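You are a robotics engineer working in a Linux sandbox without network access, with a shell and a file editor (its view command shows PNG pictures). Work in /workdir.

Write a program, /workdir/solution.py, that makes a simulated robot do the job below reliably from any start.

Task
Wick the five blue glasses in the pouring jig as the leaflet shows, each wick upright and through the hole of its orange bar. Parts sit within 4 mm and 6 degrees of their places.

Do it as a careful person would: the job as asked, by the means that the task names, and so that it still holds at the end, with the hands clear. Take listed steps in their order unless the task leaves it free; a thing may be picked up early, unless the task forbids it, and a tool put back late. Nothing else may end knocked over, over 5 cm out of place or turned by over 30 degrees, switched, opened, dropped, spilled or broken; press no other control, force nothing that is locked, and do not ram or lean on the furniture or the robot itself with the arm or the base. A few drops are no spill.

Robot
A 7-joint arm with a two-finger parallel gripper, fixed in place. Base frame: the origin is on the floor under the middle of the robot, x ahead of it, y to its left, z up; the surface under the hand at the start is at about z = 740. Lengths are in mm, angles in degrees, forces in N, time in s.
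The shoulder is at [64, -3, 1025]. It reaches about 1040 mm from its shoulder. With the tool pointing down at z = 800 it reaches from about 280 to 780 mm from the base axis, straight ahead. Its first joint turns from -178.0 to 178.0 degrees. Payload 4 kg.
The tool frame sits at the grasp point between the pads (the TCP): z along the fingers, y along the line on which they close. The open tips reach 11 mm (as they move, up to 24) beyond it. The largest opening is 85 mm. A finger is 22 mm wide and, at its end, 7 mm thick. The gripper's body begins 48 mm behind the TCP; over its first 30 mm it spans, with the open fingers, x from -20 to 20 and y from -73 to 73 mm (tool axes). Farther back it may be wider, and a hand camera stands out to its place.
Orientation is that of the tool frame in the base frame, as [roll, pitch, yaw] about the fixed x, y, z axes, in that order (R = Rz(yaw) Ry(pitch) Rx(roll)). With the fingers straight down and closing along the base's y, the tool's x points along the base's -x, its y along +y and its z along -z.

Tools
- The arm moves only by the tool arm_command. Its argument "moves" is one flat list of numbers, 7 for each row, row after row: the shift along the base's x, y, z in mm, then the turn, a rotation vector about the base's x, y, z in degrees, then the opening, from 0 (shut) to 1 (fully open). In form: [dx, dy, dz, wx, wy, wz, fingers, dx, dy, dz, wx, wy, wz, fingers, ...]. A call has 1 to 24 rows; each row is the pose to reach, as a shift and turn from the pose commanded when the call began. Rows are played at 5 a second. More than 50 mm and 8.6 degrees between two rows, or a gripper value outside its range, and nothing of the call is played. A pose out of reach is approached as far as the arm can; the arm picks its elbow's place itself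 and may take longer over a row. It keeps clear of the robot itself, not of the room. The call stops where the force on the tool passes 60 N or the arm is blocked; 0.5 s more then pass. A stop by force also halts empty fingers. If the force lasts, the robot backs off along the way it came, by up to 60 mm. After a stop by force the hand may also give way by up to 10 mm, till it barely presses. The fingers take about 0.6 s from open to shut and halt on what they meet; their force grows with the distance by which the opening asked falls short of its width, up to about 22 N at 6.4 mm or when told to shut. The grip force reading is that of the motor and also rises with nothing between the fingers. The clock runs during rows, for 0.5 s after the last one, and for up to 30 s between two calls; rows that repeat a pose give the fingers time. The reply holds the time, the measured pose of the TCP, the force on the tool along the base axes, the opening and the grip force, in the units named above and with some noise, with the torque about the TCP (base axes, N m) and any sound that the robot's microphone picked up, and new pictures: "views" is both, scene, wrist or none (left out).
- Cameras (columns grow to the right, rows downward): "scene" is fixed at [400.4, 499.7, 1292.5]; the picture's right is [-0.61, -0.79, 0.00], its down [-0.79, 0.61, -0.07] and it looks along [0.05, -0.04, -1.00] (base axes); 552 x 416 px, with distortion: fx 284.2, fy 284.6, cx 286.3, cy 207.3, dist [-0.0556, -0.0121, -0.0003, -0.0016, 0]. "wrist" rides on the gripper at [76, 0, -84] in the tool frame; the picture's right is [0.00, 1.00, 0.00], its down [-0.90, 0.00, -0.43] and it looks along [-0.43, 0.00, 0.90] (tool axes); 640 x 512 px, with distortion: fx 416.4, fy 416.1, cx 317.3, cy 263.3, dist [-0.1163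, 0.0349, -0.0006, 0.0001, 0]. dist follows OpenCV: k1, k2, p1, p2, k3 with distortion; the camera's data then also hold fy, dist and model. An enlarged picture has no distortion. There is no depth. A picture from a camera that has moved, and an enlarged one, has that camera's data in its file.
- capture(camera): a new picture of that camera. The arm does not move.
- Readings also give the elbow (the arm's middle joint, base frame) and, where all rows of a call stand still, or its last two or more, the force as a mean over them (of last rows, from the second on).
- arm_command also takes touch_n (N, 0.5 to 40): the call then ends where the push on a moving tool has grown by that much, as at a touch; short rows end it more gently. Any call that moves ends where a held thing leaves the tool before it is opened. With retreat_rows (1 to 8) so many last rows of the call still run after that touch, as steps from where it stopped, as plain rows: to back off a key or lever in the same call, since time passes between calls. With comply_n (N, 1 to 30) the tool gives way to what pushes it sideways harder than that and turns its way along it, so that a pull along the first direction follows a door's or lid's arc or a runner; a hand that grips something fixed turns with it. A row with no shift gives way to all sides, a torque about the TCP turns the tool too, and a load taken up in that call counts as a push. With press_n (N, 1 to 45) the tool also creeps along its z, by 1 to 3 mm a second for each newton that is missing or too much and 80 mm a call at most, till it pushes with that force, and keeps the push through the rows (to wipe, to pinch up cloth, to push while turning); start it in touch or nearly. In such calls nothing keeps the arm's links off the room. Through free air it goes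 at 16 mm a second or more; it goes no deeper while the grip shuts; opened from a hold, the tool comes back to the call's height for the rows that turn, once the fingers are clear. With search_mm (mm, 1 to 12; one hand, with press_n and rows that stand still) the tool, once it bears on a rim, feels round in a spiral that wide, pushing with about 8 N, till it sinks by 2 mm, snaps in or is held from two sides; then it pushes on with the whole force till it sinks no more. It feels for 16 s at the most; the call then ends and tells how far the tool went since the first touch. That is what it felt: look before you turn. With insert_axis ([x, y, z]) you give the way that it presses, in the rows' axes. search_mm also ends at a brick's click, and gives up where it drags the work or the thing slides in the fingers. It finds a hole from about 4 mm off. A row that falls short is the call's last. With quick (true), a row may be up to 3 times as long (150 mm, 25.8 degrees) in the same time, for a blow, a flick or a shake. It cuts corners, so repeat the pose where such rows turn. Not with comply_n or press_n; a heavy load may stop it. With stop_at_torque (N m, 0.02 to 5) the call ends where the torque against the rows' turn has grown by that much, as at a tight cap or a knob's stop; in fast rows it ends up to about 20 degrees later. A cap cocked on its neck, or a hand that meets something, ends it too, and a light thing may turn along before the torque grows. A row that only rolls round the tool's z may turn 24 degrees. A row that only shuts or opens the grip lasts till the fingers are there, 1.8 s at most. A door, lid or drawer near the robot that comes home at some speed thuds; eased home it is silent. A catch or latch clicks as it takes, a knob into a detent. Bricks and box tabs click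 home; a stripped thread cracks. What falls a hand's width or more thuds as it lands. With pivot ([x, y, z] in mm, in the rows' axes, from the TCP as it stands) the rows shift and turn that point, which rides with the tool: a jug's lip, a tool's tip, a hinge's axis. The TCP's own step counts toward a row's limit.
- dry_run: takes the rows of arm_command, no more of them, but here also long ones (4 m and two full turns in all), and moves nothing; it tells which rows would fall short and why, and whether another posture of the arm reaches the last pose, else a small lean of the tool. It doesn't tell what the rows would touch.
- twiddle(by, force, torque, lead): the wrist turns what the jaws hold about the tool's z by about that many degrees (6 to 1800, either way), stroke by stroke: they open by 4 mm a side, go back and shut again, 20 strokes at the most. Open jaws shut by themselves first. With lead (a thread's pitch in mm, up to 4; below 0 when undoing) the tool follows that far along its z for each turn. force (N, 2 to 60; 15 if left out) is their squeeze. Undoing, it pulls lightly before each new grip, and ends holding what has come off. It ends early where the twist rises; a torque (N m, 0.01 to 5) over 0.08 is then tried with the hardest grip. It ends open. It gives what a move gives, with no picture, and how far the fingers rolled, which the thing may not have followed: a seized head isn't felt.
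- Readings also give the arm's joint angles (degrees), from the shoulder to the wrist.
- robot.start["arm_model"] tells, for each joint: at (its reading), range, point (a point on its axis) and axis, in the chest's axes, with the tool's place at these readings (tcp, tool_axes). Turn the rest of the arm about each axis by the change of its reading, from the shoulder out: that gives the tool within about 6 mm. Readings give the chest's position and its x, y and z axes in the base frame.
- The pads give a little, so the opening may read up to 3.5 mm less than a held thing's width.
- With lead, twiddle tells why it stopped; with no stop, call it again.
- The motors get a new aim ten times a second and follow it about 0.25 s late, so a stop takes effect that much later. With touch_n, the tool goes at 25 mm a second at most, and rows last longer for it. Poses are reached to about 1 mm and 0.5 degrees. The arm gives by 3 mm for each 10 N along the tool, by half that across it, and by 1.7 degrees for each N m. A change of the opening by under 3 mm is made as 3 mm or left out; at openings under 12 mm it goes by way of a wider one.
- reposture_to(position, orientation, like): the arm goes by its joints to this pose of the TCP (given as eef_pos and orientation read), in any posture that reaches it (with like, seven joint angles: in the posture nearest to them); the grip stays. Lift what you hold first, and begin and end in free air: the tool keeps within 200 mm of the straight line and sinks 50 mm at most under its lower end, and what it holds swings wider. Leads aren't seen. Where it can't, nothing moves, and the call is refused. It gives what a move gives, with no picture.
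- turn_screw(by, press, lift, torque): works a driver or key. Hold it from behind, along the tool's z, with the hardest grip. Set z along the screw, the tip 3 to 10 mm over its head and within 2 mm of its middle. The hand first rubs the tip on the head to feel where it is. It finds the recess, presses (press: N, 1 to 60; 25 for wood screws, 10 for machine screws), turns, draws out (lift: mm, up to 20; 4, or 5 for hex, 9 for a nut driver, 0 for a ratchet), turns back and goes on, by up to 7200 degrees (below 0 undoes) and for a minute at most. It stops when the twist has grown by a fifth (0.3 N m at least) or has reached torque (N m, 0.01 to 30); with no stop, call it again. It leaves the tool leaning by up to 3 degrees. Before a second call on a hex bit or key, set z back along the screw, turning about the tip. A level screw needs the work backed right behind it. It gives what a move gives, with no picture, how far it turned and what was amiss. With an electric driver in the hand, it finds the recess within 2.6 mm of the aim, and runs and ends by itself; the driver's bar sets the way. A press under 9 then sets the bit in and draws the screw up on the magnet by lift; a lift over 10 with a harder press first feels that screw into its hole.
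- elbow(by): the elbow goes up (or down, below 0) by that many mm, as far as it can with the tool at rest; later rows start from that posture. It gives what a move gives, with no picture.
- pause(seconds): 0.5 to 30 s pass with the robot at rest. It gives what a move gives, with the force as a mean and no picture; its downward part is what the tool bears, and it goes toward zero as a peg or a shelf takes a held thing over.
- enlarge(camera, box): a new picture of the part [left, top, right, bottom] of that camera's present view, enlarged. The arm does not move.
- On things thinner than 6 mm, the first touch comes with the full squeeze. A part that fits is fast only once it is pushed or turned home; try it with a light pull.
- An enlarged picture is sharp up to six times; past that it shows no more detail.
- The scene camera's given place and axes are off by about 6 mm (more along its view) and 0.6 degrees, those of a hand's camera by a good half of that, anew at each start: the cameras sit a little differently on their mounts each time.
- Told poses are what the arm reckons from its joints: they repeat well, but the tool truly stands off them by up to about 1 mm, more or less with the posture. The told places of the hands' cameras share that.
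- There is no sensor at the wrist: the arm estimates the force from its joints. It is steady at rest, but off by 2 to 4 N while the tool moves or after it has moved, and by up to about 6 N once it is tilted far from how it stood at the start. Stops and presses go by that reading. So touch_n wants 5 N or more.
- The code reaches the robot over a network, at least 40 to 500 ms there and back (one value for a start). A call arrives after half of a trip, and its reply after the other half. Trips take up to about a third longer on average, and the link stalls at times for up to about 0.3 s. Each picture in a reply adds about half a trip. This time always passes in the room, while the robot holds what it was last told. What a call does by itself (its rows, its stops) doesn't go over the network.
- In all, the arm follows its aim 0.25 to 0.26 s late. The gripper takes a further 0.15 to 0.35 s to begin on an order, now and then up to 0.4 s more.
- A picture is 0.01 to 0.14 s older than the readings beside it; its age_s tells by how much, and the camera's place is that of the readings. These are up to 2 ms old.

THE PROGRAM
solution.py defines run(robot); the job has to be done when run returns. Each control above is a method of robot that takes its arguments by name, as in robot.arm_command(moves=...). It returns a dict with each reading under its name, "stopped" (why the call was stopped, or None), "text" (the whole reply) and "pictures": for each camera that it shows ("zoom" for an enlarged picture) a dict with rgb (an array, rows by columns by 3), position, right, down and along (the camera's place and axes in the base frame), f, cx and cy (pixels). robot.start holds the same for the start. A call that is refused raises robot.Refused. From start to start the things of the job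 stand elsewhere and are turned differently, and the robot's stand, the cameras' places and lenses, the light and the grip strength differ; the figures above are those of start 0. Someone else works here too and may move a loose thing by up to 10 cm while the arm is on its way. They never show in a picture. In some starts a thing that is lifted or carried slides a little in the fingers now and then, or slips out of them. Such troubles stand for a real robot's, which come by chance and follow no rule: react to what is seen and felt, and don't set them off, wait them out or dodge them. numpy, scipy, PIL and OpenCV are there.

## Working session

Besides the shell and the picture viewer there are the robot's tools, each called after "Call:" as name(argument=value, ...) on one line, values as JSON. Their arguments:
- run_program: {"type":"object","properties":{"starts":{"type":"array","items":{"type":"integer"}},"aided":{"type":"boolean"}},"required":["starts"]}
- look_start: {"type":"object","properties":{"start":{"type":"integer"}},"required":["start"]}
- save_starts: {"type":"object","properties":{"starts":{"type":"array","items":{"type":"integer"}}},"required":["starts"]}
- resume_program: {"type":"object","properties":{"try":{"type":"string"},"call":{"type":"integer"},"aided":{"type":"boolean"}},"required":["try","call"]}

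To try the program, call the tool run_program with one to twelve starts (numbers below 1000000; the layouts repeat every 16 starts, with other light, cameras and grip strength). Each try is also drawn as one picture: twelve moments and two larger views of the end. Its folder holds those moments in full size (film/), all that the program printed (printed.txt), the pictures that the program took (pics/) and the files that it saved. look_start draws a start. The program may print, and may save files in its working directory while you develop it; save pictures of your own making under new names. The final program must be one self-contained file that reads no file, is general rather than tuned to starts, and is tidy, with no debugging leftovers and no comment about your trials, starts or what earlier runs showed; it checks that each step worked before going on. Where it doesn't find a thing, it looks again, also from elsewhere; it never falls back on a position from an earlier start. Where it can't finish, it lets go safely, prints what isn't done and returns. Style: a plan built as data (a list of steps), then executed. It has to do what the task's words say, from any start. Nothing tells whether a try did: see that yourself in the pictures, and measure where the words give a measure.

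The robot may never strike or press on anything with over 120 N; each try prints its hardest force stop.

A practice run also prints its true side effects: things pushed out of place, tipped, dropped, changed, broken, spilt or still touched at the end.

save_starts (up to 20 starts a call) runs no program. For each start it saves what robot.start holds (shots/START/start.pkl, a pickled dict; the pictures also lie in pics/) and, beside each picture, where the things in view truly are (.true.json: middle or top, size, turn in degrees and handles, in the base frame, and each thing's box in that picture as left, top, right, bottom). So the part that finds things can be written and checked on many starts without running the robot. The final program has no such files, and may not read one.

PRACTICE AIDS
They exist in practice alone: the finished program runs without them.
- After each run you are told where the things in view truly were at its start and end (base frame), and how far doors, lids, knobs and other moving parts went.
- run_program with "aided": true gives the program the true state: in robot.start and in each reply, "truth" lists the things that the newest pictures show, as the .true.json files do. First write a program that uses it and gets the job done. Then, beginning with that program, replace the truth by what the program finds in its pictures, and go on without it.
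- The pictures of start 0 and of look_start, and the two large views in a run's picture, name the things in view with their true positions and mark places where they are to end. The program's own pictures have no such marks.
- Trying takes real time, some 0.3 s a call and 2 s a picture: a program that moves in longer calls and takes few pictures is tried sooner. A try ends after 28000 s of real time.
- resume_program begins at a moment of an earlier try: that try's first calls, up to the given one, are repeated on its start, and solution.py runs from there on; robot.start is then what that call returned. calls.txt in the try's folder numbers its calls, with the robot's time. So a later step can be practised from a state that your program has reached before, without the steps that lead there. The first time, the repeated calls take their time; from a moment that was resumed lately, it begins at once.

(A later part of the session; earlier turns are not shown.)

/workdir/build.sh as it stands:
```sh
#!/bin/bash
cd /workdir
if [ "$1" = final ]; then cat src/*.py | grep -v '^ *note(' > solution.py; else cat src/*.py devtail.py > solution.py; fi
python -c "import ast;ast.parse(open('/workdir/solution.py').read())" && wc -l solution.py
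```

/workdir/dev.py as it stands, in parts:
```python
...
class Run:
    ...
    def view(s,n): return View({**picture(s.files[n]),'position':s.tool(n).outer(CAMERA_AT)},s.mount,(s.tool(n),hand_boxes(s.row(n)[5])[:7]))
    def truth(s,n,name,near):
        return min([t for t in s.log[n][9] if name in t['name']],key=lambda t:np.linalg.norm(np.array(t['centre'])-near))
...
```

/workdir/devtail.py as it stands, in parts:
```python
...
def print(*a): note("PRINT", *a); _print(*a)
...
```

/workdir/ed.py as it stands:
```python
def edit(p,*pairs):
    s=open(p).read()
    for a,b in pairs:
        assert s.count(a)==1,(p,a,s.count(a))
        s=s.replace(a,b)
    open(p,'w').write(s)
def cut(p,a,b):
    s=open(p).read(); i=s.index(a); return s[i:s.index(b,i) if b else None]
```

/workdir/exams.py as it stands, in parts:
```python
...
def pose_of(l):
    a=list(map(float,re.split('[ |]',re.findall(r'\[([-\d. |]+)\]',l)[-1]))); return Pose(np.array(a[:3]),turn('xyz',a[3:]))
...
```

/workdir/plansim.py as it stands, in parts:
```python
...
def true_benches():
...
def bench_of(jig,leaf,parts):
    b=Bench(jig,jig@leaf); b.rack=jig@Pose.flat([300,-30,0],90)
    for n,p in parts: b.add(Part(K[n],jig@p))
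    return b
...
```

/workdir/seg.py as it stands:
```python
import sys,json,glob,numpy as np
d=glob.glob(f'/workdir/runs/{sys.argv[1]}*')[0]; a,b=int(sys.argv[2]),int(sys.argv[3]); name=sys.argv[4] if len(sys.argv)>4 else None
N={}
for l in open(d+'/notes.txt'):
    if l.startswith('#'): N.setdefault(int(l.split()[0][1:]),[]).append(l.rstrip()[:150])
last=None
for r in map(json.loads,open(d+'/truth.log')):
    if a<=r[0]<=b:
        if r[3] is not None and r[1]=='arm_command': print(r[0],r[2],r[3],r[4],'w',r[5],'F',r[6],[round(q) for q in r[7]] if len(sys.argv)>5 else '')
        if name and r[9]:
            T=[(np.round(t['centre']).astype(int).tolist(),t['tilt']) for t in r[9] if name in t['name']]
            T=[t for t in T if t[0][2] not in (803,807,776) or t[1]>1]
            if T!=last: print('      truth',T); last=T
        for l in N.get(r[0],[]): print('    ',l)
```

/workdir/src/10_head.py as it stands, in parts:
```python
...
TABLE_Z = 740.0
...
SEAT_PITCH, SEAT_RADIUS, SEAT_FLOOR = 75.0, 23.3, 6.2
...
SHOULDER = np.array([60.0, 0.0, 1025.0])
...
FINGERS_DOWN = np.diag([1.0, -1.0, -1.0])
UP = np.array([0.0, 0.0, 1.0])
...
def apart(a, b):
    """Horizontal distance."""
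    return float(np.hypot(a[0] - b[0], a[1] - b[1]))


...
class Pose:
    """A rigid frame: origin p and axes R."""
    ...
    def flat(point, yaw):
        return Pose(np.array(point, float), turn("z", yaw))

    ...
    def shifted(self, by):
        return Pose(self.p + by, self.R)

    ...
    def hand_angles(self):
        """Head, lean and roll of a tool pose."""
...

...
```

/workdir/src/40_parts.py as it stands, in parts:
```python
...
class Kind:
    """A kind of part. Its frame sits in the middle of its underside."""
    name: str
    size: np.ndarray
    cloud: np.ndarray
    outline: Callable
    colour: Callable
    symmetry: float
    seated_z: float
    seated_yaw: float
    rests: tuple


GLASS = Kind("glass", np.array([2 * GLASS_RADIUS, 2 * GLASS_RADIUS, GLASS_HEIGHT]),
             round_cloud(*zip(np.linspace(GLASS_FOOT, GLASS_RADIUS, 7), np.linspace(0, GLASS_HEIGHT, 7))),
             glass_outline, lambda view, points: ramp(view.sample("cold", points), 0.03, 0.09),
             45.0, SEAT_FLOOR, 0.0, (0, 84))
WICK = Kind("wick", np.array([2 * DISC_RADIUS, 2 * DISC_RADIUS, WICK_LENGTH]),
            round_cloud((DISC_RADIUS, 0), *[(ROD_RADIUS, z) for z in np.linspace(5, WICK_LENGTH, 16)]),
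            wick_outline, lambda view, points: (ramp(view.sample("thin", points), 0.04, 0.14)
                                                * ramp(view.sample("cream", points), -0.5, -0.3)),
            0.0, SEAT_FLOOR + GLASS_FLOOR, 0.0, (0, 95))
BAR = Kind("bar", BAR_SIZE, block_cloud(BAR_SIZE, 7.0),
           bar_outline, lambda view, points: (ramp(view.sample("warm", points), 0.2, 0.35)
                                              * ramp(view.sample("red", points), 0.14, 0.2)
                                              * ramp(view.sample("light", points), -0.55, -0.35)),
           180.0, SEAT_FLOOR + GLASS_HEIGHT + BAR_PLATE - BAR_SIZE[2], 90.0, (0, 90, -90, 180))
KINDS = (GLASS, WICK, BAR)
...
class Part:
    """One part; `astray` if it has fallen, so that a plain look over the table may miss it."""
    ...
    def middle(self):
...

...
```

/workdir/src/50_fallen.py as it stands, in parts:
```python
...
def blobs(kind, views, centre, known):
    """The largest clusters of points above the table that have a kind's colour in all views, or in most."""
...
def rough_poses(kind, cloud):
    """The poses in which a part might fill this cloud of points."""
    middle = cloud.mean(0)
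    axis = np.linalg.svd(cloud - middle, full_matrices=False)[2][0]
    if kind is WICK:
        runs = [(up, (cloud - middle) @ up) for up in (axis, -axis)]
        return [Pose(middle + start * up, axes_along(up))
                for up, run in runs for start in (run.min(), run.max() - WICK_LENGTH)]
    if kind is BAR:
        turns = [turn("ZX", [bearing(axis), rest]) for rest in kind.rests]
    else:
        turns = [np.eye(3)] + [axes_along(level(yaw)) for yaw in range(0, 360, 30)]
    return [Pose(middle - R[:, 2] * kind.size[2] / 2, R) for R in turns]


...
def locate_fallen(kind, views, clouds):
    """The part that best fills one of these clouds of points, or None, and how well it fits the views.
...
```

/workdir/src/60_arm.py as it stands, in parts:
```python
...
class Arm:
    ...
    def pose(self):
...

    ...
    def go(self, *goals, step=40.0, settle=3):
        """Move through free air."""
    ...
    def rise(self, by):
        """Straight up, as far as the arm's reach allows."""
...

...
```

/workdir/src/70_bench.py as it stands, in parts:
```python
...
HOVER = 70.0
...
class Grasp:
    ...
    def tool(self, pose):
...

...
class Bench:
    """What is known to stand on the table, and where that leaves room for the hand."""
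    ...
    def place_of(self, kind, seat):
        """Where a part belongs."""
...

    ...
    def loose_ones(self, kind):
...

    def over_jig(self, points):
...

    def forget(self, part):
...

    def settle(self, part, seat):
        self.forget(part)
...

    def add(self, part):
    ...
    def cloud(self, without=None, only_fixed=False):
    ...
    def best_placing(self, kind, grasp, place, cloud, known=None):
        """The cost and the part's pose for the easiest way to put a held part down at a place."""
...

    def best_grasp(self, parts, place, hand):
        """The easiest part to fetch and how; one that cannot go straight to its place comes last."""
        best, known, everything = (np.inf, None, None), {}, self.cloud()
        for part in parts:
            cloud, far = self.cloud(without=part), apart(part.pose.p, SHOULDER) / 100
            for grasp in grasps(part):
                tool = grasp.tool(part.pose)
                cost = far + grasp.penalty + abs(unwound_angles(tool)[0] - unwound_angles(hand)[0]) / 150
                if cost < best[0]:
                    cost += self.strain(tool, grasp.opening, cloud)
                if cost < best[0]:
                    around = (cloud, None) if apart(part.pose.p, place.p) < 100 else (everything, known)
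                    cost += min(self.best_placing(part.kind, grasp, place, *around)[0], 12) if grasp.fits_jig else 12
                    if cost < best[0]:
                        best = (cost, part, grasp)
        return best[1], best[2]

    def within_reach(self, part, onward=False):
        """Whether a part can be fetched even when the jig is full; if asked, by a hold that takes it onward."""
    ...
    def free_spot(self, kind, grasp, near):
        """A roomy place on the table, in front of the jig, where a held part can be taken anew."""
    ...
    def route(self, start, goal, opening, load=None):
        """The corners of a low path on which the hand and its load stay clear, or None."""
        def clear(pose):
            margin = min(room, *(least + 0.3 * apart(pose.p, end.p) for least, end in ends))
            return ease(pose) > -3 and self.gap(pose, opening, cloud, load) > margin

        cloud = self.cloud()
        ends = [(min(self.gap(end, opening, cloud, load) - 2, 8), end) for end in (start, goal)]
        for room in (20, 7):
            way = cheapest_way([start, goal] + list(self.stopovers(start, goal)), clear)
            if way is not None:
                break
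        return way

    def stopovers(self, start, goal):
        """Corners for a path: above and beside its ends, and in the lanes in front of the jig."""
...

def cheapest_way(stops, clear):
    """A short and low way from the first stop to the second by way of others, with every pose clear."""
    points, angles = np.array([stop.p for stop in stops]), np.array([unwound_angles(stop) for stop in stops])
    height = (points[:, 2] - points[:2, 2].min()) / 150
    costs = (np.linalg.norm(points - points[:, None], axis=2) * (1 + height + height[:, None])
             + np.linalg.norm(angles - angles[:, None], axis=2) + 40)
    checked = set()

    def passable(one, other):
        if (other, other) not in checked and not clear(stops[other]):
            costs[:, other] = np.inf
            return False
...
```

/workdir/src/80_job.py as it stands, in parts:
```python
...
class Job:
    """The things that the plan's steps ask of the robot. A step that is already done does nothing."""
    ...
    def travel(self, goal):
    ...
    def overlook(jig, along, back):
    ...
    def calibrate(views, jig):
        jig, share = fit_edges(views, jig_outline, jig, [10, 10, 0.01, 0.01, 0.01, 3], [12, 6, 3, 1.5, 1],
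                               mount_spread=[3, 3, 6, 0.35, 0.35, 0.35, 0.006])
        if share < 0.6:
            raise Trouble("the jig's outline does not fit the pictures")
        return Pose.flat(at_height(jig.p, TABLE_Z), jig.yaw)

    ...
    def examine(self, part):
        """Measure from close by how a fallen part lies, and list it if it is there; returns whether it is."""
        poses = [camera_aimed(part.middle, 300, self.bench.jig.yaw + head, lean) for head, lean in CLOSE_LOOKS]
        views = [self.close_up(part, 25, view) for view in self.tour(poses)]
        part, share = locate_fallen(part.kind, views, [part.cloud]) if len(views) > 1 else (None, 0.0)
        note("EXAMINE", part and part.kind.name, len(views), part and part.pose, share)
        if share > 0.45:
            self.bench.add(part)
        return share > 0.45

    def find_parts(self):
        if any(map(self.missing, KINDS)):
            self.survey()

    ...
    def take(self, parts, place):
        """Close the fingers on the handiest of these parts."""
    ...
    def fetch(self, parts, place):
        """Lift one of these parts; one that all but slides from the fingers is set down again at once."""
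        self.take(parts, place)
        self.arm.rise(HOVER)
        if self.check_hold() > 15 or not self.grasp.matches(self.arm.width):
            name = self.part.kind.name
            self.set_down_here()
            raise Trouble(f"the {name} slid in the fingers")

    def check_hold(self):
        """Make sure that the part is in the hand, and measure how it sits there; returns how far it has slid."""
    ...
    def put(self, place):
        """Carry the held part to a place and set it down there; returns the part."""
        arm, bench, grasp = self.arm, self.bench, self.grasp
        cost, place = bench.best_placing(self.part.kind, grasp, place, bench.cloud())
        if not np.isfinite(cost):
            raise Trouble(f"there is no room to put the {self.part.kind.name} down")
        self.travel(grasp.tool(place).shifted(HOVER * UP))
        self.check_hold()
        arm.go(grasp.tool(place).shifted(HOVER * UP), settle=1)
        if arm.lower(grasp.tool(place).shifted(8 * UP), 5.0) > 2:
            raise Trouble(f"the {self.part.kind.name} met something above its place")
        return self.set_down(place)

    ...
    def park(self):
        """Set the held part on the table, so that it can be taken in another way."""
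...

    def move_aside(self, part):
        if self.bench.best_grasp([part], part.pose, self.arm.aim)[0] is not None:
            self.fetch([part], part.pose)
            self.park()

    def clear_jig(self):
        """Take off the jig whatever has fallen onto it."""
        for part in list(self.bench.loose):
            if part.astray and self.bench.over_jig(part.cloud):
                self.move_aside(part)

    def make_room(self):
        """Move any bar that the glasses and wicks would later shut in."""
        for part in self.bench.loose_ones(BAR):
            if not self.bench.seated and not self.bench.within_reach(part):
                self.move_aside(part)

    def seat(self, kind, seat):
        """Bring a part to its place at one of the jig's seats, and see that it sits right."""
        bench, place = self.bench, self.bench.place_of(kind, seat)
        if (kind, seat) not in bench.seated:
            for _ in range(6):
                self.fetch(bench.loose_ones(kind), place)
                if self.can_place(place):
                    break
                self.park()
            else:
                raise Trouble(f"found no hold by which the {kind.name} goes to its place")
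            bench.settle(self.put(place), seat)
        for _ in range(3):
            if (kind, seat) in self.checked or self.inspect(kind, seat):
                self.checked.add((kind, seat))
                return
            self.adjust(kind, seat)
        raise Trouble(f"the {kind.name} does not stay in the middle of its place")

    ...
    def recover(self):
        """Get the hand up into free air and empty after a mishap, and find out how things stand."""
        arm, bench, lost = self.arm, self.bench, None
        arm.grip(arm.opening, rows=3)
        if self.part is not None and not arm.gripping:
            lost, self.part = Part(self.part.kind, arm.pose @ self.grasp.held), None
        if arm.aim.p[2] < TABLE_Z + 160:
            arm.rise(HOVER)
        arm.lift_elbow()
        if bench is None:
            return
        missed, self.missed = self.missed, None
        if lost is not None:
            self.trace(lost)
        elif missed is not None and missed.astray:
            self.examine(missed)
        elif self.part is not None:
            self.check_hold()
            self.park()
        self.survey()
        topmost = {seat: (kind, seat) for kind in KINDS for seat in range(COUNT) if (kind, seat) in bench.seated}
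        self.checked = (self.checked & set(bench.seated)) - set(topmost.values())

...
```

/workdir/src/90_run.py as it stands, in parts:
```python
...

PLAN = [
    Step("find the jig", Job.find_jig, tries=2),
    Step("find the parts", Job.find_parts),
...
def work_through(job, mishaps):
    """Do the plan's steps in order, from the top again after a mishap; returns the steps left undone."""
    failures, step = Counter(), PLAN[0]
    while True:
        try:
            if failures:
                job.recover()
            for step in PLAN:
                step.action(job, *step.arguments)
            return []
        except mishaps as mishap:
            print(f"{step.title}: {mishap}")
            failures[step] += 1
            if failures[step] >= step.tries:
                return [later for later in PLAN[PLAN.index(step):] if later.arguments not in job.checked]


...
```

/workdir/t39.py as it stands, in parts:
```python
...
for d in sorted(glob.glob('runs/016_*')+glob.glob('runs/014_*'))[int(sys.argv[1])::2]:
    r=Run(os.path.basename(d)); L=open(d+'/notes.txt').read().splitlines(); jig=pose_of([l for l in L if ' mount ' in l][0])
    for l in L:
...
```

```bash
cd /workdir && python rep.py 019_start240 019_start241 019_start243 019_start244 019_start246 019_start247 2>/dev/null | grep -v -E "elbow|held (wick|bar) .* 0\.[4-7][0-9]? " | cut -c1-150
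```

```text
== 019_start240
   #22 t62 INJECT glass lift [-218.0, -103.0, 70.0]
   #22 t62 PRINT glass at seat 5: the held thing left the tool (injected)
   #32 t80 HUNT glass -218.14 4 [263.1 459.0 740.0|0.0 -0.0 112.8] 0.87
   #47 t112 EXAMINE glass 5 [263.3 458.8 740.0|0.0 -0.0 -157.2] 0.98
   #100 t225 sight glass [231.1 602.3 740.0|0.0 0.0 15.0] 0.00
   #100 t225 PRINT glass at seat 3: the glass is not as it was seen
   #191 t409 INJECT wick carry [149.0, -0.0, 83.0]
   #191 t409 PRINT wick at seat 5: the held thing left the tool (injected)
   #216 t451 inspect wick [-0.9 0.4 -0.0|-0.0 0.0 45.0] 0.50 [-0.2 -2.3 0.0|-0.0 -0.1 0.0] 0.38
   #221 t460 inspect wick [0.6 1.0 -0.0|-0.0 0.0 45.0] 0.54 [1.9 0.4 0.0|2.2 1.4 0.0] 0.59
   #221 t460 PRINT wick at seat 5: the wick does not sit in its place
   #252 t588 HUNT wick 0 4 [596.5 272.8 758.2|24.0 0.0 133.0] 0.61
   #269 t625 EXAMINE wick 5 [596.9 272.7 757.2|23.8 0.0 132.9] 0.82
   #284 t666 put wick [462.9 223.2 740.2|-0.2 0.0 30.1] -2.83
   #311 held wick [ 0.  0.  0.  0.  0. -0.] 0.0  err [ 0.1  0.2 -0.3] tilt 0.1/0 dyaw -0.0
   #434 t945 INJECT bar lift [-137.0, -156.0, 63.0]
   #434 t945 PRINT bar at seat 4: the held thing left the tool (injected)
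   #444 t961 HUNT bar -137.23 4 [282.5 362.9 740.0|-0.0 0.0 70.8] 0.90
   #459 t992 EXAMINE bar 5 [282.7 362.9 740.0|0.0 -0.0 70.8] 0.95
   #586 t1227 PRINT Done.
   #586 t1227 real time 1228.50 cpu 199.61
== 019_start241
   #106 t214 INJECT glass lift [-361.0, -13.0, 69.0]
   #106 t214 PRINT glass at seat 1: the held thing left the tool (injected)
   #116 t229 HUNT glass -361.29 4 [361.3 412.1 759.5|84.0 0.0 29.6] 0.58
   #132 t261 EXAMINE glass 5 [359.1 410.2 759.5|84.0 0.0 33.0] 0.71
   #179 t351 EXAMINE glass 5 [351.2 298.8 740.0|-0.0 -0.0 -94.7] 0.95
   #206 t401 INJECT wick lift [300.0, -114.0, 74.0]
   #206 t401 PRINT wick at seat 5: the held thing left the tool (injected)
   #215 t412 HUNT wick 300.38 4 [728.8 -90.3 745.3|0.0 0.0 142.3] 0.92
   #229 t444 EXAMINE wick 4 [729.5 -90.5 745.8|0.0 0.0 38.9] 0.89
   #255 t490 sight wick [729.8 -90.3 745.8|-0.0 -0.0 3.3] 0.74
   #367 t697 PRINT bar at seat 5: the fingers did not close on the bar
   #495 t924 INJECT bar lower [-150.0, -1.0, 81.0]
   #495 t924 PRINT bar at seat 1: the held thing left the tool (injected)
   #534 t975 PRINT Done.
   #534 t975 real time 995.74 cpu 137.88
== 019_start243
   #53 t133 INJECT glass lift [70.0, -163.0, 70.0]
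   #53 t133 PRINT glass at seat 4: the held thing left the tool (injected)
   #63 t149 HUNT glass 69.84 4 [569.5 114.4 759.5|84.0 0.0 94.2] 0.59
   #79 t184 EXAMINE glass 5 [570.3 112.6 759.5|84.0 0.0 95.0] 0.74
   #147 held glass [ 0.1 -0.  -0.3  0.   0.   4.3] 0.95  err [-0.2 -0.3 -0.1] tilt 0.1/0 dyaw -0.4
   #165 t363 put glass [547.5 95.3 759.1|83.8 0.1 134.5] -3.30
   #184 t395 EXAMINE glass 5 [547.5 94.4 759.5|84.0 0.0 134.2] 0.67
   #214 t462 EXAMINE glass 5 [568.9 118.6 740.0|-0.0 0.0 11.5] 0.97
   #306 t634 STOP stopped in row 17: the held thing left the tool; the commanded pose is now the measured one
   #306 t634 PRINT wick at seat 2: stopped in row 17: the held thing left the tool; the commanded pose is now the measured one
   #316 t649 HUNT wick 80.00 4 [578.6 119.6 740.0|0.0 0.0 119.3] 0.53
   #333 t687 EXAMINE wick 5 [578.6 119.4 740.0|0.0 0.0 154.8] 0.87
   #388 t790 INJECT wick carry [86.0, -162.0, 86.0]
   #388 t790 PRINT wick at seat 1: the held thing left the tool (injected)
   #398 t805 HUNT wick 85.57 4 [555.4 94.4 749.9|95.0 -0.0 -161.0] 0.54
   #415 t840 EXAMINE wick 5 [556.6 92.2 749.9|95.0 0.0 -161.0] 0.54
   #449 t908 put wick [547.6 138.5 739.3|-0.5 -0.1 -179.7] -3.83
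   #469 t942 EXAMINE wick 5 [547.8 137.5 740.0|0.0 0.0 41.0] 0.81
   #482 t971 PRINT wick at seat 1: the wick slid in the fingers
   #513 t1088 HUNT wick 0 4 [547.0 137.2 740.0|0.0 0.0 -146.4] 0.59
   #529 t1122 EXAMINE wick 5 [547.3 137.0 740.0|0.0 0.0 106.5] 0.85
   #664 t1377 INJECT bar carry [180.0, -129.0, 73.0]
   #664 t1377 PRINT bar at seat 1: the held thing left the tool (injected)
   #674 t1391 HUNT bar 180.27 4 [614.0 61.9 755.0|180.0 0.0 63.8] 0.74
   #688 t1416 EXAMINE bar 4 [614.2 62.1 755.0|180.0 -0.0 63.9] 0.95
   #721 t1485 put bar [610.9 74.6 755.9|180.0 -0.2 -0.0] -2.07
   #738 t1513 EXAMINE bar 4 [611.3 73.9 755.0|180.0 0.0 -0.1] 1.00
   #764 t1573 EXAMINE bar 4 [607.0 79.3 752.0|90.0 -0.0 44.8] 1.00
   #775 t1605 put bar [611.1 75.0 740.0|-0.2 0.0 157.8] -3.07
   #790 t1627 EXAMINE bar 4 [611.3 74.4 740.0|-0.0 -0.0 157.3] 0.92
   #828 t1688 PRINT Done.
   #828 t1688 real time 1563.26 cpu 272.69
== 019_start244
   #25 t71 STOP stopped in row 9: the held thing left the tool; the commanded pose is now the measured one
   #25 t71 PRINT glass at seat 5: stopped in row 9: the held thing left the tool; the commanded pose is now the measured one
   #35 t88 HUNT glass -6.71 4 [377.2 274.5 776.0|84.0 0.0 -104.8] 0.55
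   #51 t121 EXAMINE glass 5 [377.5 272.2 772.6|84.0 0.0 -106.2] 0.68
   #129 t298 INJECT glass lift [-262.0, 83.0, 70.0]
   #129 t298 PRINT glass at seat 2: the held thing left the tool (injected)
   #139 t316 HUNT glass -262.36 4 [327.6 585.9 740.0|-0.0 0.0 156.6] 0.76
   #155 t352 EXAMINE glass 4 [328.1 586.2 740.0|-0.0 -0.0 -112.9] 0.98
   #223 t502 EXAMINE glass 5 [387.4 190.6 740.0|-0.0 0.0 -44.9] 0.96
   #322 t706 PRINT wick at seat 2: the wick slid in the fingers
   #379 t818 SOUND {'heard': 'thud'}
   #379 t818 INJECT wick carry [38.0, -112.0, 108.0]
   #379 t818 PRINT wick at seat 1: the held thing left the tool (injected)
   #388 t831 HUNT wick 38.49 4 [405.7 193.5 740.0|0.0 0.0 135.4] 0.58
   #403 t865 EXAMINE wick 5 [406.5 193.0 740.0|0.0 0.0 124.0] 0.79
   #522 t1114 INJECT bar carry [-75.0, -0.0, 129.0]
   #522 t1114 PRINT bar at seat 2: the held thing left the tool (injected)
   #548 t1162 inspect bar [-12.8 4.0 0.0|0.0 0.0 110.1] 0.15 [0.1 1.5 -46.0|-0.1 -1.3 -90.0] 1.00
   #553 t1172 inspect bar [-12.8 -4.8 0.0|-0.0 -0.0 70.4] 0.16 [0.4 -1.0 -46.0|-0.1 0.8 -90.0] 0.81
   #553 t1172 PRINT bar at seat 2: the bar does not sit in its place
   #581 t1223 sight bar [297.4 317.5 740.0|0.0 0.0 40.9] 0.61
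   #587 held bar [ 0.3  1.3 -4.7 14.6 -0.7 -0.1] 0.85  err [ 0.9 -0.7 -5.9] tilt 14.5/180 dyaw -0.1
   #593 t1250 put bar [402.3 395.7 805.6|-0.2 0.1 44.9] 6.39
   #593 t1250 PRINT bar at seat 2: the bar met something above its place
   #597 held bar [ 0.2  1.  -4.6 13.6 -0.2  0. ] 0.85  err [ 0.  -0.6 -6. ] tilt 13.4/180 dyaw -0.1
   #600 held bar [-0.1  1.1 -4.3 14.8  0.   0.1] 0.88  err [ 0.2 -0.7 -5.5] tilt 14.8/180 dyaw 0.1
   #603 t1269 put bar [299.4 315.5 739.4|-0.0 0.3 45.0] -3.61
   #631 t1320 sight bar [300.4 314.5 740.0|0.0 -0.0 45.1] 0.57
   #648 t1352 EXAMINE bar 5 [299.3 315.7 755.0|-180.0 0.0 45.1] 0.99
   #648 t1352 PRINT bar at seat 2: the bar is not as it was seen
   #706 t1481 put bar [294.8 319.5 752.2|-90.0 -0.1 -134.9] -2.75
   #725 t1517 EXAMINE bar 5 [294.5 319.7 752.0|-90.0 -0.0 -134.5] 1.00
   #734 t1545 put bar [299.7 315.3 740.3|0.2 -0.1 -135.3] -2.77
   #753 t1581 EXAMINE bar 5 [299.4 315.5 740.0|0.0 -0.0 -135.1] 0.97
   #790 t1645 PRINT Done.
   #790 t1645 real time 1479.44 cpu 207.57
== 019_start246
   #32 t85 put bar [600.6 -22.0 738.8|-0.1 0.1 22.7] -4.23
   #88 held glass [ 0.  -0.2 -0.2  0.  -0.   4.3] 0.95  err [-0.1 -1.8  0.3] tilt 0.2/1 dyaw 0.6
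   #107 t229 INJECT glass carry [-79.0, -1.0, 76.0]
   #107 t229 PRINT glass at seat 2: the held thing left the tool (injected)
   #128 t265 inspect glass [2.4 2.2 0.0|0.0 -0.0 59.9] 0.25 [0.0 0.0 7.0|0.0 0.0 -0.0] 0.00
   #133 t275 inspect glass [-2.2 2.6 0.0|-0.0 -0.0 83.7] 0.34 [1.5 1.6 7.0|1.4 1.2 0.0] 0.84
   #133 t275 PRINT glass at seat 2: the glass does not sit in its place
   #163 t399 HUNT glass 0 4 [518.4 306.0 776.4|84.0 0.0 36.2] 0.50
   #181 t433 EXAMINE glass 5 [520.4 306.4 777.8|84.0 0.0 34.8] 0.67
   #209 t497 EXAMINE glass 5 [318.3 330.6 740.0|-0.0 -0.0 -71.6] 0.97
   #274 t619 INJECT wick lower [150.0, 0.0, 55.0]
   #274 t619 PRINT wick at seat 5: the held thing left the tool (injected)
   #462 t978 INJECT bar lower [-76.0, -1.0, 76.0]
   #462 t978 PRINT bar at seat 2: the held thing left the tool (injected)
   #504 t1055 put bar [470.7 144.2 739.3|-0.1 -0.2 -157.6] -3.69
   #543 t1117 PRINT Done.
   #543 t1117 real time 1147.40 cpu 174.26
== 019_start247
   #41 t127 INJECT glass carry [150.0, 1.0, 76.0]
   #41 t127 PRINT glass at seat 5: the held thing left the tool (injected)
   #62 t197 inspect glass [-2.6 2.1 -0.0|-0.0 -0.0 78.9] 0.18 [0.0 0.0 7.0|0.0 0.0 0.0] 0.00
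   #66 t205 inspect glass [2.6 1.7 -0.0|0.0 -0.0 52.9] 0.17 [0.0 0.0 7.0|0.0 0.0 0.0] 0.00
   #66 t205 PRINT glass at seat 5: the glass does not sit in its place
   #97 t325 HUNT glass 0 4 [691.8 264.6 740.0|0.0 -0.0 -64.1] 0.21
   #105 t344 HUNT glass -300 4 None 0.00
   #113 t356 HUNT glass 300 4 [766.5 247.3 771.7|92.2 0.0 -103.1] 0.57
   #129 t384 EXAMINE glass 5 [765.6 247.6 766.7|84.0 0.0 -103.0] 0.69
   #200 t518 sight glass [402.0 770.4 740.0|-0.0 -0.0 33.2] 0.79
   #229 t579 put glass [390.8 293.5 766.4|84.0 0.2 112.6] 3.89
   #246 t607 EXAMINE glass 5 [395.3 298.2 759.5|84.0 0.0 110.7] 0.68
   #256 t634 put glass [389.5 292.4 759.3|83.7 0.1 112.2] -3.05
   #275 t665 EXAMINE glass 5 [390.1 292.0 759.5|84.0 0.0 112.1] 0.70
   #306 t730 EXAMINE glass 5 [416.6 305.4 740.0|0.0 -0.0 -117.5] 0.89
   #380 t868 INJECT wick carry [-0.0, -1.0, 83.0]
   #380 t868 PRINT wick at seat 3: the held thing left the tool (injected)
   #404 t903 inspect wick [4.8 -2.1 0.0|0.0 -0.0 44.9] 0.96 [2.3 -1.7 -0.0|0.3 1.9 0.0] 1.00
   #404 t903 ADJUST wick 2
   #482 t1047 inspect bar [-1.6 5.6 -0.0|-0.0 -0.0 0.6] 0.74 [-1.0 -0.6 -46.0|0.4 0.5 -90.0] 0.50
   #559 t1192 INJECT bar carry [60.0, -130.0, 73.0]
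   #559 t1192 PRINT bar at seat 1: the held thing left the tool (injected)
   #571 t1211 HUNT bar 60.05 4 [484.8 278.8 740.0|0.0 -0.0 117.4] 0.87
   #586 t1238 EXAMINE bar 5 [485.0 278.5 740.0|0.0 0.0 117.5] 0.94
   #646 t1332 PRINT Done.
   #646 t1332 real time 1380.30 cpu 258.97
```

```bash
cd /workdir && python seg.py 019_start242 170 184 glass | cut -c1-170; cat > t40.py <<'E'
"""how high and how long glasses are carried"""
from plansim import *
B=true_benches()
for s in map(int,sys.argv[1:]):
    b=bench_of(*B[s]); hand=Job.overlook(b.jig,0,-40); out=[]
    for seat in reversed(range(5)):
        place=b.place_of(GLASS,seat); part,g=b.best_grasp(b.loose_ones(GLASS),place,hand)
        hand=g.tool(part.pose).shifted(HOVER*UP); b.forget(part)
        c,pl=b.best_placing(GLASS,g,place,b.cloud()); t=g.tool(pl).shifted(HOVER*UP)
        way=b.route(hand,t,g.opening,Part(GLASS,g.held))
        out.append('%s/%d'%([round(Part(GLASS,q@g.held).lift) for q in way],sum(np.linalg.norm(p.p-q.p) for p,q in zip([hand]+way,way))))
        hand=t; part.pose=pl; b.settle(part,seat)
    print(s,*out,flush=True)
E
(python t40.py 0 1 2 3 4 5 6 7 > o1.txt 2>&1 & python t40.py 8 9 10 11 12 13 14 15 > o2.txt 2>&1; wait); cat o1.txt o2.txt
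```

```text
170 357.1 [438.5, 430.9, 815.2] [-178.9, -20.8, -45.2] w 51.2 F [-1.9, -0.6, 3.1] 
171 360.1 [438.6, 430.5, 807.2] [-178.9, -20.8, -45.1] w 51.2 F [-1.9, 1.1, 1.1] 
     #171 t360 put glass [438.6 430.2 745.6|0.1 -0.0 -89.9] -0.56
172 362.2 [438.7, 430.5, 807.2] [-178.9, -20.7, -45.1] w 66.0 F [-1.4, 1.2, 0.7] 
173 364.9 [438.5, 430.8, 876.5] [-178.9, -20.7, -45.1] w 66.0 F [-1.0, 2.6, 0.2] 
174 367.0 [442.5, 426.8, 917.7] [179.8, -11.8, -45.2] w 66.0 F [-0.9, 1.6, 2.4] 
      truth [([261, 354, 761], 84)]
     #176 t367 inspect glass [1.0 -0.1 0.0|-0.0 -0.0 44.9] 0.99 [0.0 0.0 7.0|0.0 0.0 -0.0] 0.00
177 372.6 [261.1, 352.8, 835.0] [-179.9, 11.9, 82.1] w 66.0 F [-1.6, 2.0, 1.2] 
178 373.6 [261.1, 352.9, 835.1] [-179.9, 11.9, 82.1] w 66.0 F [-1.6, 2.2, 1.3] 
179 374.7 [261.1, 352.8, 835.1] [-179.9, 11.9, 82.1] w 66.0 F [-1.6, 2.1, 1.2] 
180 378.2 [261.1, 352.3, 764.8] [-179.9, 12.0, 82.1] w 66.0 F [-1.4, 3.1, 1.9] 
181 380.3 [261.0, 352.2, 765.0] [-179.9, 11.9, 82.1] w 46.8 F [-1.6, 2.8, 2.6] 
     #181 t380 grip glass [261.0 352.2 765.0|-179.9 11.9 82.1] 46.80
182 383.0 [260.4, 352.5, 835.4] [-179.9, 12.0, 82.1] w 46.8 F [-1.1, 1.0, 0.9] 
183 385.9 [329.2, 315.6, 838.0] [179.8, 12.2, 11.0] w 65.6 F [0.0, 1.6, 2.7] 
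     #183 t386 SOUND {'heard': 'crash'}
     #183 t386 INJECT glass carry [-54.0, -134.0, 92.0]
     #183 t386 PRINT glass at seat 1: the held thing left the tool (injected)
184 387.2 [329.0, 315.6, 837.8] [179.8, 12.2, 11.2] w 65.6 F [-0.1, 1.6, 2.5] 
0 [76]/382 [76]/455 [76]/346 [76]/347 [90, 76]/249
1 [76]/275 [76]/353 [76]/326 [76]/190 [76]/212
2 [70, 76]/488 [76]/323 [70, 76]/357 [76]/322 [68, 76]/347
3 [76]/371 [76]/162 [90, 76]/452 [76]/138 [70, 76]/301
4 [76]/308 [76]/439 [76]/298 [70, 76]/381 [90, 76]/158
5 [76]/400 [76]/370 [76]/381 [70, 76]/466 [70, 76]/256
6 [76]/437 [76]/476 [70, 76]/321 [70, 76]/367 [70, 76]/331
7 [76]/523 [70, 76]/551 [76]/301 [70, 76]/280 [90, 70, 76]/413
8 [76]/371 [76]/330 [76]/380 [76]/284 [90, 76]/199
9 [76]/472 [90, 76]/394 [76]/421 [70, 76]/189 [76]/209
10 [90, 76]/443 [76]/186 [76]/238 [76]/261 [70, 76]/232
11 [90, 76]/375 [90, 76]/455 [76]/86 [70, 76]/357 [90, 76]/223
12 [90, 76]/503 [76]/273 [76]/282 [76]/290 [90, 76]/200
13 [76]/231 [76]/394 [76]/410 [90, 76]/235 [70, 76]/338
14 [76]/297 [90, 76]/387 [76]/198 [76]/355 [76]/197
15 [70, 76]/589 [90, 76]/317 [76]/58 [70, 76]/342 [70, 76]/217
```

```bash
cd /workdir && grep -h -E "left the tool;|slid|SOUND" runs/0{09,10,11,12,13,14,15,16,18,19}_*/notes.txt 2>/dev/null | grep PRINT | wc -l; for d in runs/0{08,09,10,11,12,13,14,15,16,18,19}_*; do grep -H -E "PRINT.*(left the tool;|slid|not in the hand)|SOUND" $d/notes.txt 2>/dev/null | sed 's/runs\///; s/\/notes.txt//' | cut -c1-110; done; ls runs | cut -c1-3 | uniq -c | tr '\n' ' '
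```

```text
21
012_start26:#185 t380 PRINT wick at seat 2: stopped in row 9: the held thing left the tool; the commanded pose
013_start26:#139 t294 PRINT wick at seat 5: stopped in row 7: the held thing left the tool; the commanded pose
013_start26:#197 t412 PRINT wick at seat 3: stopped in row 6: the held thing left the tool; the commanded pose
014_start200:#103 t212 PRINT glass at seat 1: stopped in row 6: the held thing left the tool; the commanded po
014_start201:#110 t213 PRINT glass at seat 1: stopped in row 7: the held thing left the tool; the commanded po
014_start202:#221 t413 PRINT wick at seat 1: stopped in row 7: the held thing left the tool; the commanded pos
014_start208:#148 t304 PRINT wick at seat 4: stopped in row 7: the held thing left the tool; the commanded pos
015_start226:#182 t418 SOUND {'heard': 'thud'}
015_start227:#279 t572 SOUND {'heard': 'thud'}
015_start228:#200 t412 SOUND {'heard': 'thud'}
015_start228:#218 t452 SOUND {'heard': 'thud'}
015_start229:#324 t654 SOUND {'heard': 'thud'}
015_start231:#233 t481 SOUND {'heard': 'thud'}
015_start231:#281 t569 SOUND {'heard': 'thud'}
015_start235:#139 t265 SOUND {'heard': 'thud'}
015_start235:#285 t547 SOUND {'heard': 'thud'}
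015_start237:#205 t457 SOUND {'heard': 'thud'}
015_start239:#286 t657 SOUND {'heard': 'thud'}
015_start239:#311 t713 SOUND {'heard': 'thud'}
016_start243:#321 t641 PRINT wick at seat 1: stopped in row 5: the held thing left the tool; the commanded pos
016_start243:#623 t1228 PRINT bar at seat 1: stopped in row 4: the held thing left the tool; the commanded pos
016_start244:#270 t577 SOUND {'heard': 'thud'}
016_start244:#350 t758 PRINT wick at seat 1: stopped in row 17: the held thing left the tool; the commanded po
016_start246:#323 t714 PRINT wick at seat 3: stopped in row 7: the held thing left the tool; the commanded pos
016_start246:#376 t820 PRINT wick at seat 3: the wick is not in the hand
016_start247:#203 t459 PRINT wick at seat 3: stopped in row 10: the held thing left the tool; the commanded po
016_start247:#299 t631 PRINT wick at seat 1: the wick is not in the hand
018_start248:#46 t102 PRINT glass at seat 4: stopped in row 5: the held thing left the tool; the commanded pos
018_start248:#289 t557 PRINT wick at seat 1: stopped in row 7: the held thing left the tool; the commanded pos
018_start259:#145 t284 PRINT glass at seat 1: stopped in row 6: the held thing left the tool; the commanded po
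018_start259:#198 t379 PRINT glass at seat 1: stopped in row 9: the held thing left the tool; the commanded po
019_start242:#27 t69 PRINT glass at seat 5: stopped in row 7: the held thing left the tool; the commanded pose
019_start242:#183 t386 SOUND {'heard': 'crash'}
019_start243:#306 t634 PRINT wick at seat 2: stopped in row 17: the held thing left the tool; the commanded po
019_start243:#482 t971 PRINT wick at seat 1: the wick slid in the fingers
019_start244:#25 t71 PRINT glass at seat 5: stopped in row 9: the held thing left the tool; the commanded pose
019_start244:#322 t706 PRINT wick at seat 2: the wick slid in the fingers
019_start244:#379 t818 SOUND {'heard': 'thud'}
      1 002       1 003       1 004       1 005       1 006       8 007       1 008       2 011      12 012      12 013      12 014      10 015       8 016       1 017      12 018       8 019 
```

```bash
cd /workdir && cat > t41.py <<'E'
"""when do loose things get moved, seen from the logs"""
import glob,json,re,numpy as np
for d in sorted(glob.glob('runs/01[2348]_*')):
    try: L=[json.loads(l) for l in open(d+'/truth.log')]
    except Exception: continue
    N=open(d+'/notes.txt').read().splitlines()
    ev=[l for l in N if 'PRINT' in l and re.search('not as it was|did not close|met something on|not where|not there',l)]
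    for l in ev[:2]:
        n=int(l.split()[0][1:]); kind='glass' if 'glass' in l else 'bar' if 'bar' in l else 'wick'
        hand=[r[3] for r in L if r[0]<=n and r[3]][-1]
        # the last time that a thing of this kind was seen under the hand
        seen=[r[0] for r in L if r[0]<=n and r[9] and any(kind in t['name'] and np.hypot(t['centre'][0]-hand[0],t['centre'][1]-hand[1])<30 for t in r[9])]
        old=[t['centre'] for r in L if seen and r[0]==seen[-1] for t in r[9] if kind in t['name']]
        first=[t['centre'] for r in L if r[0]<=15 and r[9] for t in r[9] if kind in t['name']]
        new=[(r[0],np.round(t['centre'][:2])) for r in L if r[9] for t in r[9] if kind in t['name'] and t['centre'][2]<772 and min(np.hypot(t['centre'][0]-c[0],t['centre'][1]-c[1]) for c in first)>8 and np.hypot(t['centre'][0]-hand[0],t['centre'][1]-hand[1])<130]
        print(d[5:],'#%d'%n,l.split('PRINT')[1][:60],'| last seen in place #%s'%(seen[-1] if seen else None),'| first seen moved',new[0] if new else None)
E
python t41.py
```

```text
013_start29 #250  bar at seat 4: the bar is not where it was seen | last seen in place #247 | first seen moved (249, array([462., 235.]))
013_start35 #32  glass at seat 5: the fingers met something on the way to a  | last seen in place #29 | first seen moved (37, array([401., 259.]))
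014_start202 #59  glass at seat 3: the glass is not where it was seen | last seen in place #56 | first seen moved (58, array([276., 473.]))
014_start203 #311  bar at seat 1: the bar is not where it was seen | last seen in place #61 | first seen moved (66, array([477., 175.]))
014_start207 #80  glass at seat 2: the glass is not where it was seen | last seen in place #77 | first seen moved (79, array([274., 494.]))
014_start222 #42  glass at seat 4: the fingers did not close on the glass | last seen in place #38 | first seen moved (47, array([256., 491.]))
018_start251 #256  bar at seat 4: the fingers met something on the way to a ba | last seen in place #253 | first seen moved (261, array([403., 317.]))
018_start252 #61  glass at seat 3: the glass is not as it was seen | last seen in place #58 | first seen moved (60, array([271., 591.]))
018_start257 #22  glass at seat 5: the fingers did not close on the glass | last seen in place #18 | first seen moved (26, array([212., 343.]))
018_start259 #96  glass at seat 2: the fingers did not close on the glass | last seen in place #92 | first seen moved (101, array([355., 401.]))
018_start259 #255  glass at seat 1: the fingers did not close on the glass | last seen in place #250 | first seen moved (101, array([355., 401.]))
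```

```bash
cd /workdir && rm -rf src_v3 && cp -r src src_v3 && python - <<'E'
from ed import *
edit('src/40_parts.py',
('''    """A kind of part. Its frame sits in the middle of its underside."""''',
 '''    """A kind of part. Its frame sits in the middle of its underside.

    `rests` are the rolls at which it can lie on the table, and `carry` is how high it is lifted.
    """'''),
("    rests: tuple\n","    rests: tuple\n    carry: float\n"),
("45.0, SEAT_FLOOR, 0.0, (0, 84))","45.0, SEAT_FLOOR, 0.0, (0, 84, 180), 42.0)"),
("0.0, (0, 95))","0.0, (0, 95), 70.0)"),
("90.0, (0, 90, -90, 180))","90.0, (0, 90, -90, 180), 70.0)"))
edit('src/50_fallen.py',
("turns = [np.eye(3)] + [axes_along","turns = [np.eye(3), FINGERS_DOWN] + [axes_along"))
edit('src/70_bench.py',
('''            cloud, far = self.cloud(without=part), apart(part.pose.p, SHOULDER) / 100
''','''            cloud = self.cloud(without=part)
            far = apart(part.pose.p, SHOULDER) / 100 + (4 if part.kind is GLASS and self.hemmed_in(part, place) else 0)
'''),
('''    def best_grasp(self''','''    def hemmed_in(self, part, place):
        """Whether a loose part of the same kind stands near the straight way from this one to a place."""
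        way = np.linspace(part.pose.p, place.p, 20)[1:]
        return any(apart(point, other.pose.p) < part.kind.size[0] + 30
                   for other in self.loose_ones(part.kind) if other is not part for point in way)

    def best_grasp(self'''),
("way = cheapest_way([start, goal] + list(self.stopovers(start, goal)), clear)","way = cheapest_way([start, goal] + list(self.stopovers(start, goal)), clear, 40 if load else 150)"),
('''def cheapest_way(stops, clear):
    """A short and low way from the first stop to the second by way of others, with every pose clear."""''',
'''def cheapest_way(stops, clear, costly):
    """A short and low way from the first stop to the second by way of others, with every pose clear.

    At the height `costly` above the lower end, a leg counts three times its length.
    """'''),
("points[:2, 2].min()) / 150","points[:2, 2].min()) / costly"))
edit('src/80_job.py',
("        self.take(parts, place)\n        self.arm.rise(HOVER)\n","        self.take(parts, place)\n        self.arm.rise(self.part.kind.carry)\n"),
('''        self.travel(grasp.tool(place).shifted(HOVER * UP))
        self.check_hold()
        arm.go(grasp.tool(place).shifted(HOVER * UP), settle=1)
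''','''        above = place.shifted(self.part.kind.carry * UP)
        self.travel(grasp.tool(above))
        self.check_hold()
        arm.go(grasp.tool(above), settle=1)
'''),
('''        if arm.aim.p[2] < TABLE_Z + 160:
            arm.rise(HOVER)
''','''        if self.part is not None:
            held = Part(self.part.kind, arm.pose @ self.grasp.held)
            arm.rise(held.kind.carry + held.kind.seated_z * bench.over_jig(held.cloud) - held.lift)
        elif arm.aim.p[2] < TABLE_Z + 160:
            arm.rise(HOVER)
'''),
("        if share < 0.6:\n            self.bench.forget(part)","        if share < (0.6 if part.astray else 0.68):\n            self.bench.forget(part)"))
s=open('t40.py').read().replace("shifted(HOVER*UP)","shifted(GLASS.carry*UP)"); open('t40.py','w').write(s)
E
./build.sh; (python t40.py 0 1 2 3 4 5 6 7 > o1.txt 2>&1 & python t40.py 8 9 10 11 12 13 14 15 > o2.txt 2>&1; wait); cat o1.txt o2.txt
```

```text
1771 solution.py
0 [48]/382 [48]/420 [48]/383 [42, 48]/371 [42, 42, 48]/314
1 [48]/275 [48]/393 [42, 48]/281 [48]/190 [48]/212
2 [48]/397 [48]/417 [42, 48]/436 [48]/322 [40, 42, 48]/346
3 [48]/371 [48]/162 [48]/206 [48]/375 [42, 48]/311
4 [48]/308 [48]/439 [48]/298 [42, 48]/321 [42, 48]/252
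5 [48]/400 [48]/370 [48]/381 [62, 42, 48]/348 [42, 48]/326
6 [48]/437 [48]/476 [42, 48]/321 [42, 48]/404 [42, 48]/301
7 [42, 48]/555 [48]/376 [48]/448 [42, 48]/280 [42, 42, 48]/464
8 [48]/371 [48]/330 [48]/380 [48]/284 [42, 48]/245
9 [48]/472 [48]/491 [42, 48]/253 [48]/240 [48]/209
10 [48]/256 [48]/366 [48]/238 [48]/261 [42, 48]/232
11 [48]/214 [48]/297 [48]/378 [42, 48]/357 [42, 48]/284
12 [48]/343 [48]/427 [42, 48]/299 [48]/290 [42, 48]/259
13 [48]/231 [48]/394 [48]/410 [42, 48]/266 [42, 48]/338
14 [48]/297 [48]/269 [48]/310 [48]/355 [42, 48]/227
15 [48]/160 [48]/313 [48]/350 [42, 42, 48]/340 [48]/267
```

```bash
cd /workdir && python - <<'E'
from ed import *
edit('src/80_job.py',
(cut('src/80_job.py','        if share > 0.45:\n            self.bench.add','    def find_parts'),
'''        if share <= 0.45:
            return False
        if part.kind is GLASS and part.pose.tilt > 170:
            twins = [Part(GLASS, part.pose @ Pose.flat([0, 0, 0], yaw), astray=True) for yaw in range(0, 360, 30)]
            part = self.bench.best_grasp(twins, part.pose, self.arm.aim)[0] or part
        self.bench.add(part)
        return True

'''),
(cut('src/80_job.py','    def move_aside','    def clear_jig'),
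'''    def can_fetch(self, part):
        return self.bench.best_grasp([part], part.pose, self.arm.aim)[0] is not None

    def move_aside(self, part):
        if self.can_fetch(part):
            self.fetch([part], part.pose)
            self.park()

'''),
(cut('src/80_job.py','    def make_room','    def seat'),
'''    def make_room(self):
        """Move any bar that the glasses and wicks would later shut in, or that shuts in the last part of a kind."""
        bench = self.bench
        for bar in bench.loose_ones(BAR):
            if not bench.seated and not bench.within_reach(bar):
                self.move_aside(bar)
        for left in map(bench.loose_ones, (GLASS, WICK)):
            if len(left) == 1 and not self.can_fetch(left[0]):
                bar = min(bench.loose_ones(BAR), key=lambda bar: apart(bar.middle, left[0].middle), default=None)
                if bar is not None and apart(bar.middle, left[0].middle) < 130:
                    self.move_aside(bar)

'''))
edit('src/90_run.py',
('''            failures[step] += 1
            if failures[step] >= step.tries:
''','''            failures.update([step, (step, str(mishap))])
            if failures[step] >= step.tries or failures[step, str(mishap)] >= SAME_MISHAPS:
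'''),
("PLAN = [\n","SAME_MISHAPS = 4\nPLAN = [\n"))
E
./build.sh; cat t38.py exams.py | head -70
```

```text
1785 solution.py
from exams import *
import sys,time
for i,e in enumerate(exams(*sys.argv[2:])):
    if i%2!=int(sys.argv[1]): continue
    t0=time.time(); kind=e['kind']; part,share=locate_fallen(kind,[e['run'].view(n) for n in e['ns']],[Part(kind,e['prev']).cloud])
    print(e['name'],kind.name,part and ((part.middle-e['centre']).round(1).tolist(),'%.0f/%d'%(part.pose.tilt,e['tilt'])),'%.2f (%.2f)'%(share,e['share']),'%.0fs'%(time.time()-t0),flush=True)
from dev import *
import re
NAME={'glass':'flower glass','wick':'long wick','bar':'centring bar'}; KK={k.name:k for k in KINDS}
def pose_of(l):
    a=list(map(float,re.split('[ |]',re.findall(r'\[([-\d. |]+)\]',l)[-1]))); return Pose(np.array(a[:3]),turn('xyz',a[3:]))
def exams(*runs):
    for d in sorted(sum([glob.glob(f'/workdir/runs/{n}_*') for n in runs],[])):
        r=Run(os.path.basename(d)); L=open(d+'/notes.txt').read().splitlines(); prev=None
        for l in L:
            w=l.split()
            if len(w)>4 and w[2] in('HUNT','put') and '[' in l: prev=pose_of(l)
            if len(w)>4 and w[2]=='EXAMINE' and '[' in l:
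                n=int(w[0][1:]); kind=KK[w[3]]; ns=[k for k in r.files if k<=n and r.log[k][1]=='enlarge'][-int(w[4]):]; got=pose_of(l)
                T=[t for k in ns for t in r.log[k][9] if NAME[kind.name] in t['name']]
                t=min(T,key=lambda t:np.linalg.norm(t['centre']-Part(kind,got).middle))
                yield dict(run=r,name=d[-3:]+'#%d'%n,kind=kind,ns=ns,got=got,prev=prev,share=float(w[-1]),centre=np.array(t['centre']),tilt=t['tilt'],yaw=t['yaw'])
if __name__=='__main__':
    import sys; ims=[]
    for e in exams('016'):
        if len(sys.argv)==1: print(e['name'],e['kind'].name,(Part(e['kind'],e['got']).middle-e['centre']).round(1),'%.0f/%d'%(e['got'].tilt,e['tilt']),e['share'])
        if e['name'] in sys.argv[1:]:
            for n in (e['ns']*2)[:5]: ims.append(overlay(e['run'].view(n),cone_outline if e['kind'] is GLASS else e['kind'].outline,e['got']))
    if ims: sheet(ims,'a',5,scale=0.6)
```

```bash
cd /workdir && cat > t42.py <<'E'
from exams import *
r=Run('019_start245'); L=open('runs/019_start245/notes.txt').read().splitlines(); jig=pose_of([l for l in L if ' mount ' in l][0])
for n in (124,172):
    ns=[k for k in r.files if k<=n and r.log[k][1]=='capture'][-4:]; views=[r.view(k) for k in ns]
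    b=Bench(jig,jig@Pose.flat([20,60,0],0))
    known=[Part(GLASS,b.place_of(GLASS,s)).cloud for s in (3,4)]
    clouds=list(blobs(GLASS,views,jig@Pose.flat([0,-10,0],0),known))
    part,share=locate_fallen(GLASS,views,clouds); print(n,part.middle.round(1),part.pose.tilt,share)
    twins=[Part(GLASS, part.pose @ Pose.flat([0, 0, 0], yaw), astray=True) for yaw in range(0, 360, 30)]
    p,g=b.best_grasp(twins,part.pose,Job.overlook(jig,0,-40)); print(p.pose.yaw,p.pose.roll,g.lands,g.tool(p.pose).hand_angles(),g.tool(p.pose).p, b.free_spot(GLASS,g,p.pose.p))
E
python t42.py; (python t38.py 0 018 019 > o1.txt 2>&1 & python t38.py 1 018 019 > o2.txt 2>&1; wait); cat o1.txt o2.txt | grep glass
```

```text
124 [ 501.4 -153.7  770. ] 179.99971862361323 0.47191011235955055
138.60110960390577 -179.99975632314457 84 [-131.4   48.     0. ] [ 502.68 -152.3   771.72] Pose(p=array([ 496.02, -132.64,  762.54]), R=array([[ 0.92,  0.04, -0.38],
       [-0.38,  0.1 , -0.92],
       [ 0.  ,  0.99,  0.1 ]]))
172 [ 501.3 -153.9  770. ] 179.99955946355357 0.5166666666666667
136.4145931114659 179.99961848496258 84 [-133.59   48.      0.  ] [ 502.61 -152.49  771.72] Pose(p=array([ 496.02, -132.64,  762.54]), R=array([[ 0.92,  0.04, -0.38],
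       [-0.38,  0.1 , -0.92],
       [ 0.  ,  0.99,  0.1 ]]))
248#74 glass ([-0.2, 1.2, 1.7], '84/84') 0.73 (0.73) 4s
259#224 glass ([-0.6, -1.5, 2.4], '82/83') 0.64 (0.64) 4s
259#379 glass ([0.1, -1.9, 0.7], '84/83') 0.71 (0.70) 4s
241#132 glass ([2.0, -0.4, 1.7], '84/84') 0.69 (0.71) 4s
243#79 glass ([1.0, 0.5, 1.7], '84/84') 0.75 (0.74) 4s
243#214 glass ([-0.1, 0.6, 0.0], '0/0') 0.97 (0.97) 5s
248#176 glass ([0.1, -0.3, 0.0], '0/0') 0.98 (0.98) 5s
259#173 glass ([0.4, -0.2, 0.0], '0/0') 0.85 (0.85) 5s
259#309 glass ([0.1, -0.9, 0.7], '84/83') 0.73 (0.71) 4s
240#47 glass ([-0.7, -0.2, 0.0], '0/0') 0.98 (0.98) 5s
241#179 glass ([0.2, 0.8, 0.0], '0/0') 0.95 (0.95) 5s
242#53 glass ([0.0, -2.2, 1.7], '84/84') 0.74 (0.74) 4s
243#184 glass ([0.4, 0.7, 1.7], '84/83') 0.70 (0.67) 4s
```

```bash
cd /workdir && tail -n 4 o1.txt o2.txt | cut -c1-200; ./build.sh && cat exp7.py >> solution.py
```

```text
==> o1.txt <==
               ~~~~~~~~~^^^^^^^^^^^^^^^^^^^^^^
  File "/workdir/exams.py", line 15, in exams
    t=min(T,key=lambda t:np.linalg.norm(t['centre']-Part(kind,got).middle))
ValueError: min() iterable argument is empty

==> o2.txt <==
               ~~~~~~~~~^^^^^^^^^^^^^^^^^^^^^^
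  File "/workdir/exams.py", line 15, in exams
    t=min(T,key=lambda t:np.linalg.norm(t['centre']-Part(kind,got).middle))
ValueError: min() iterable argument is empty
1785 solution.py
```

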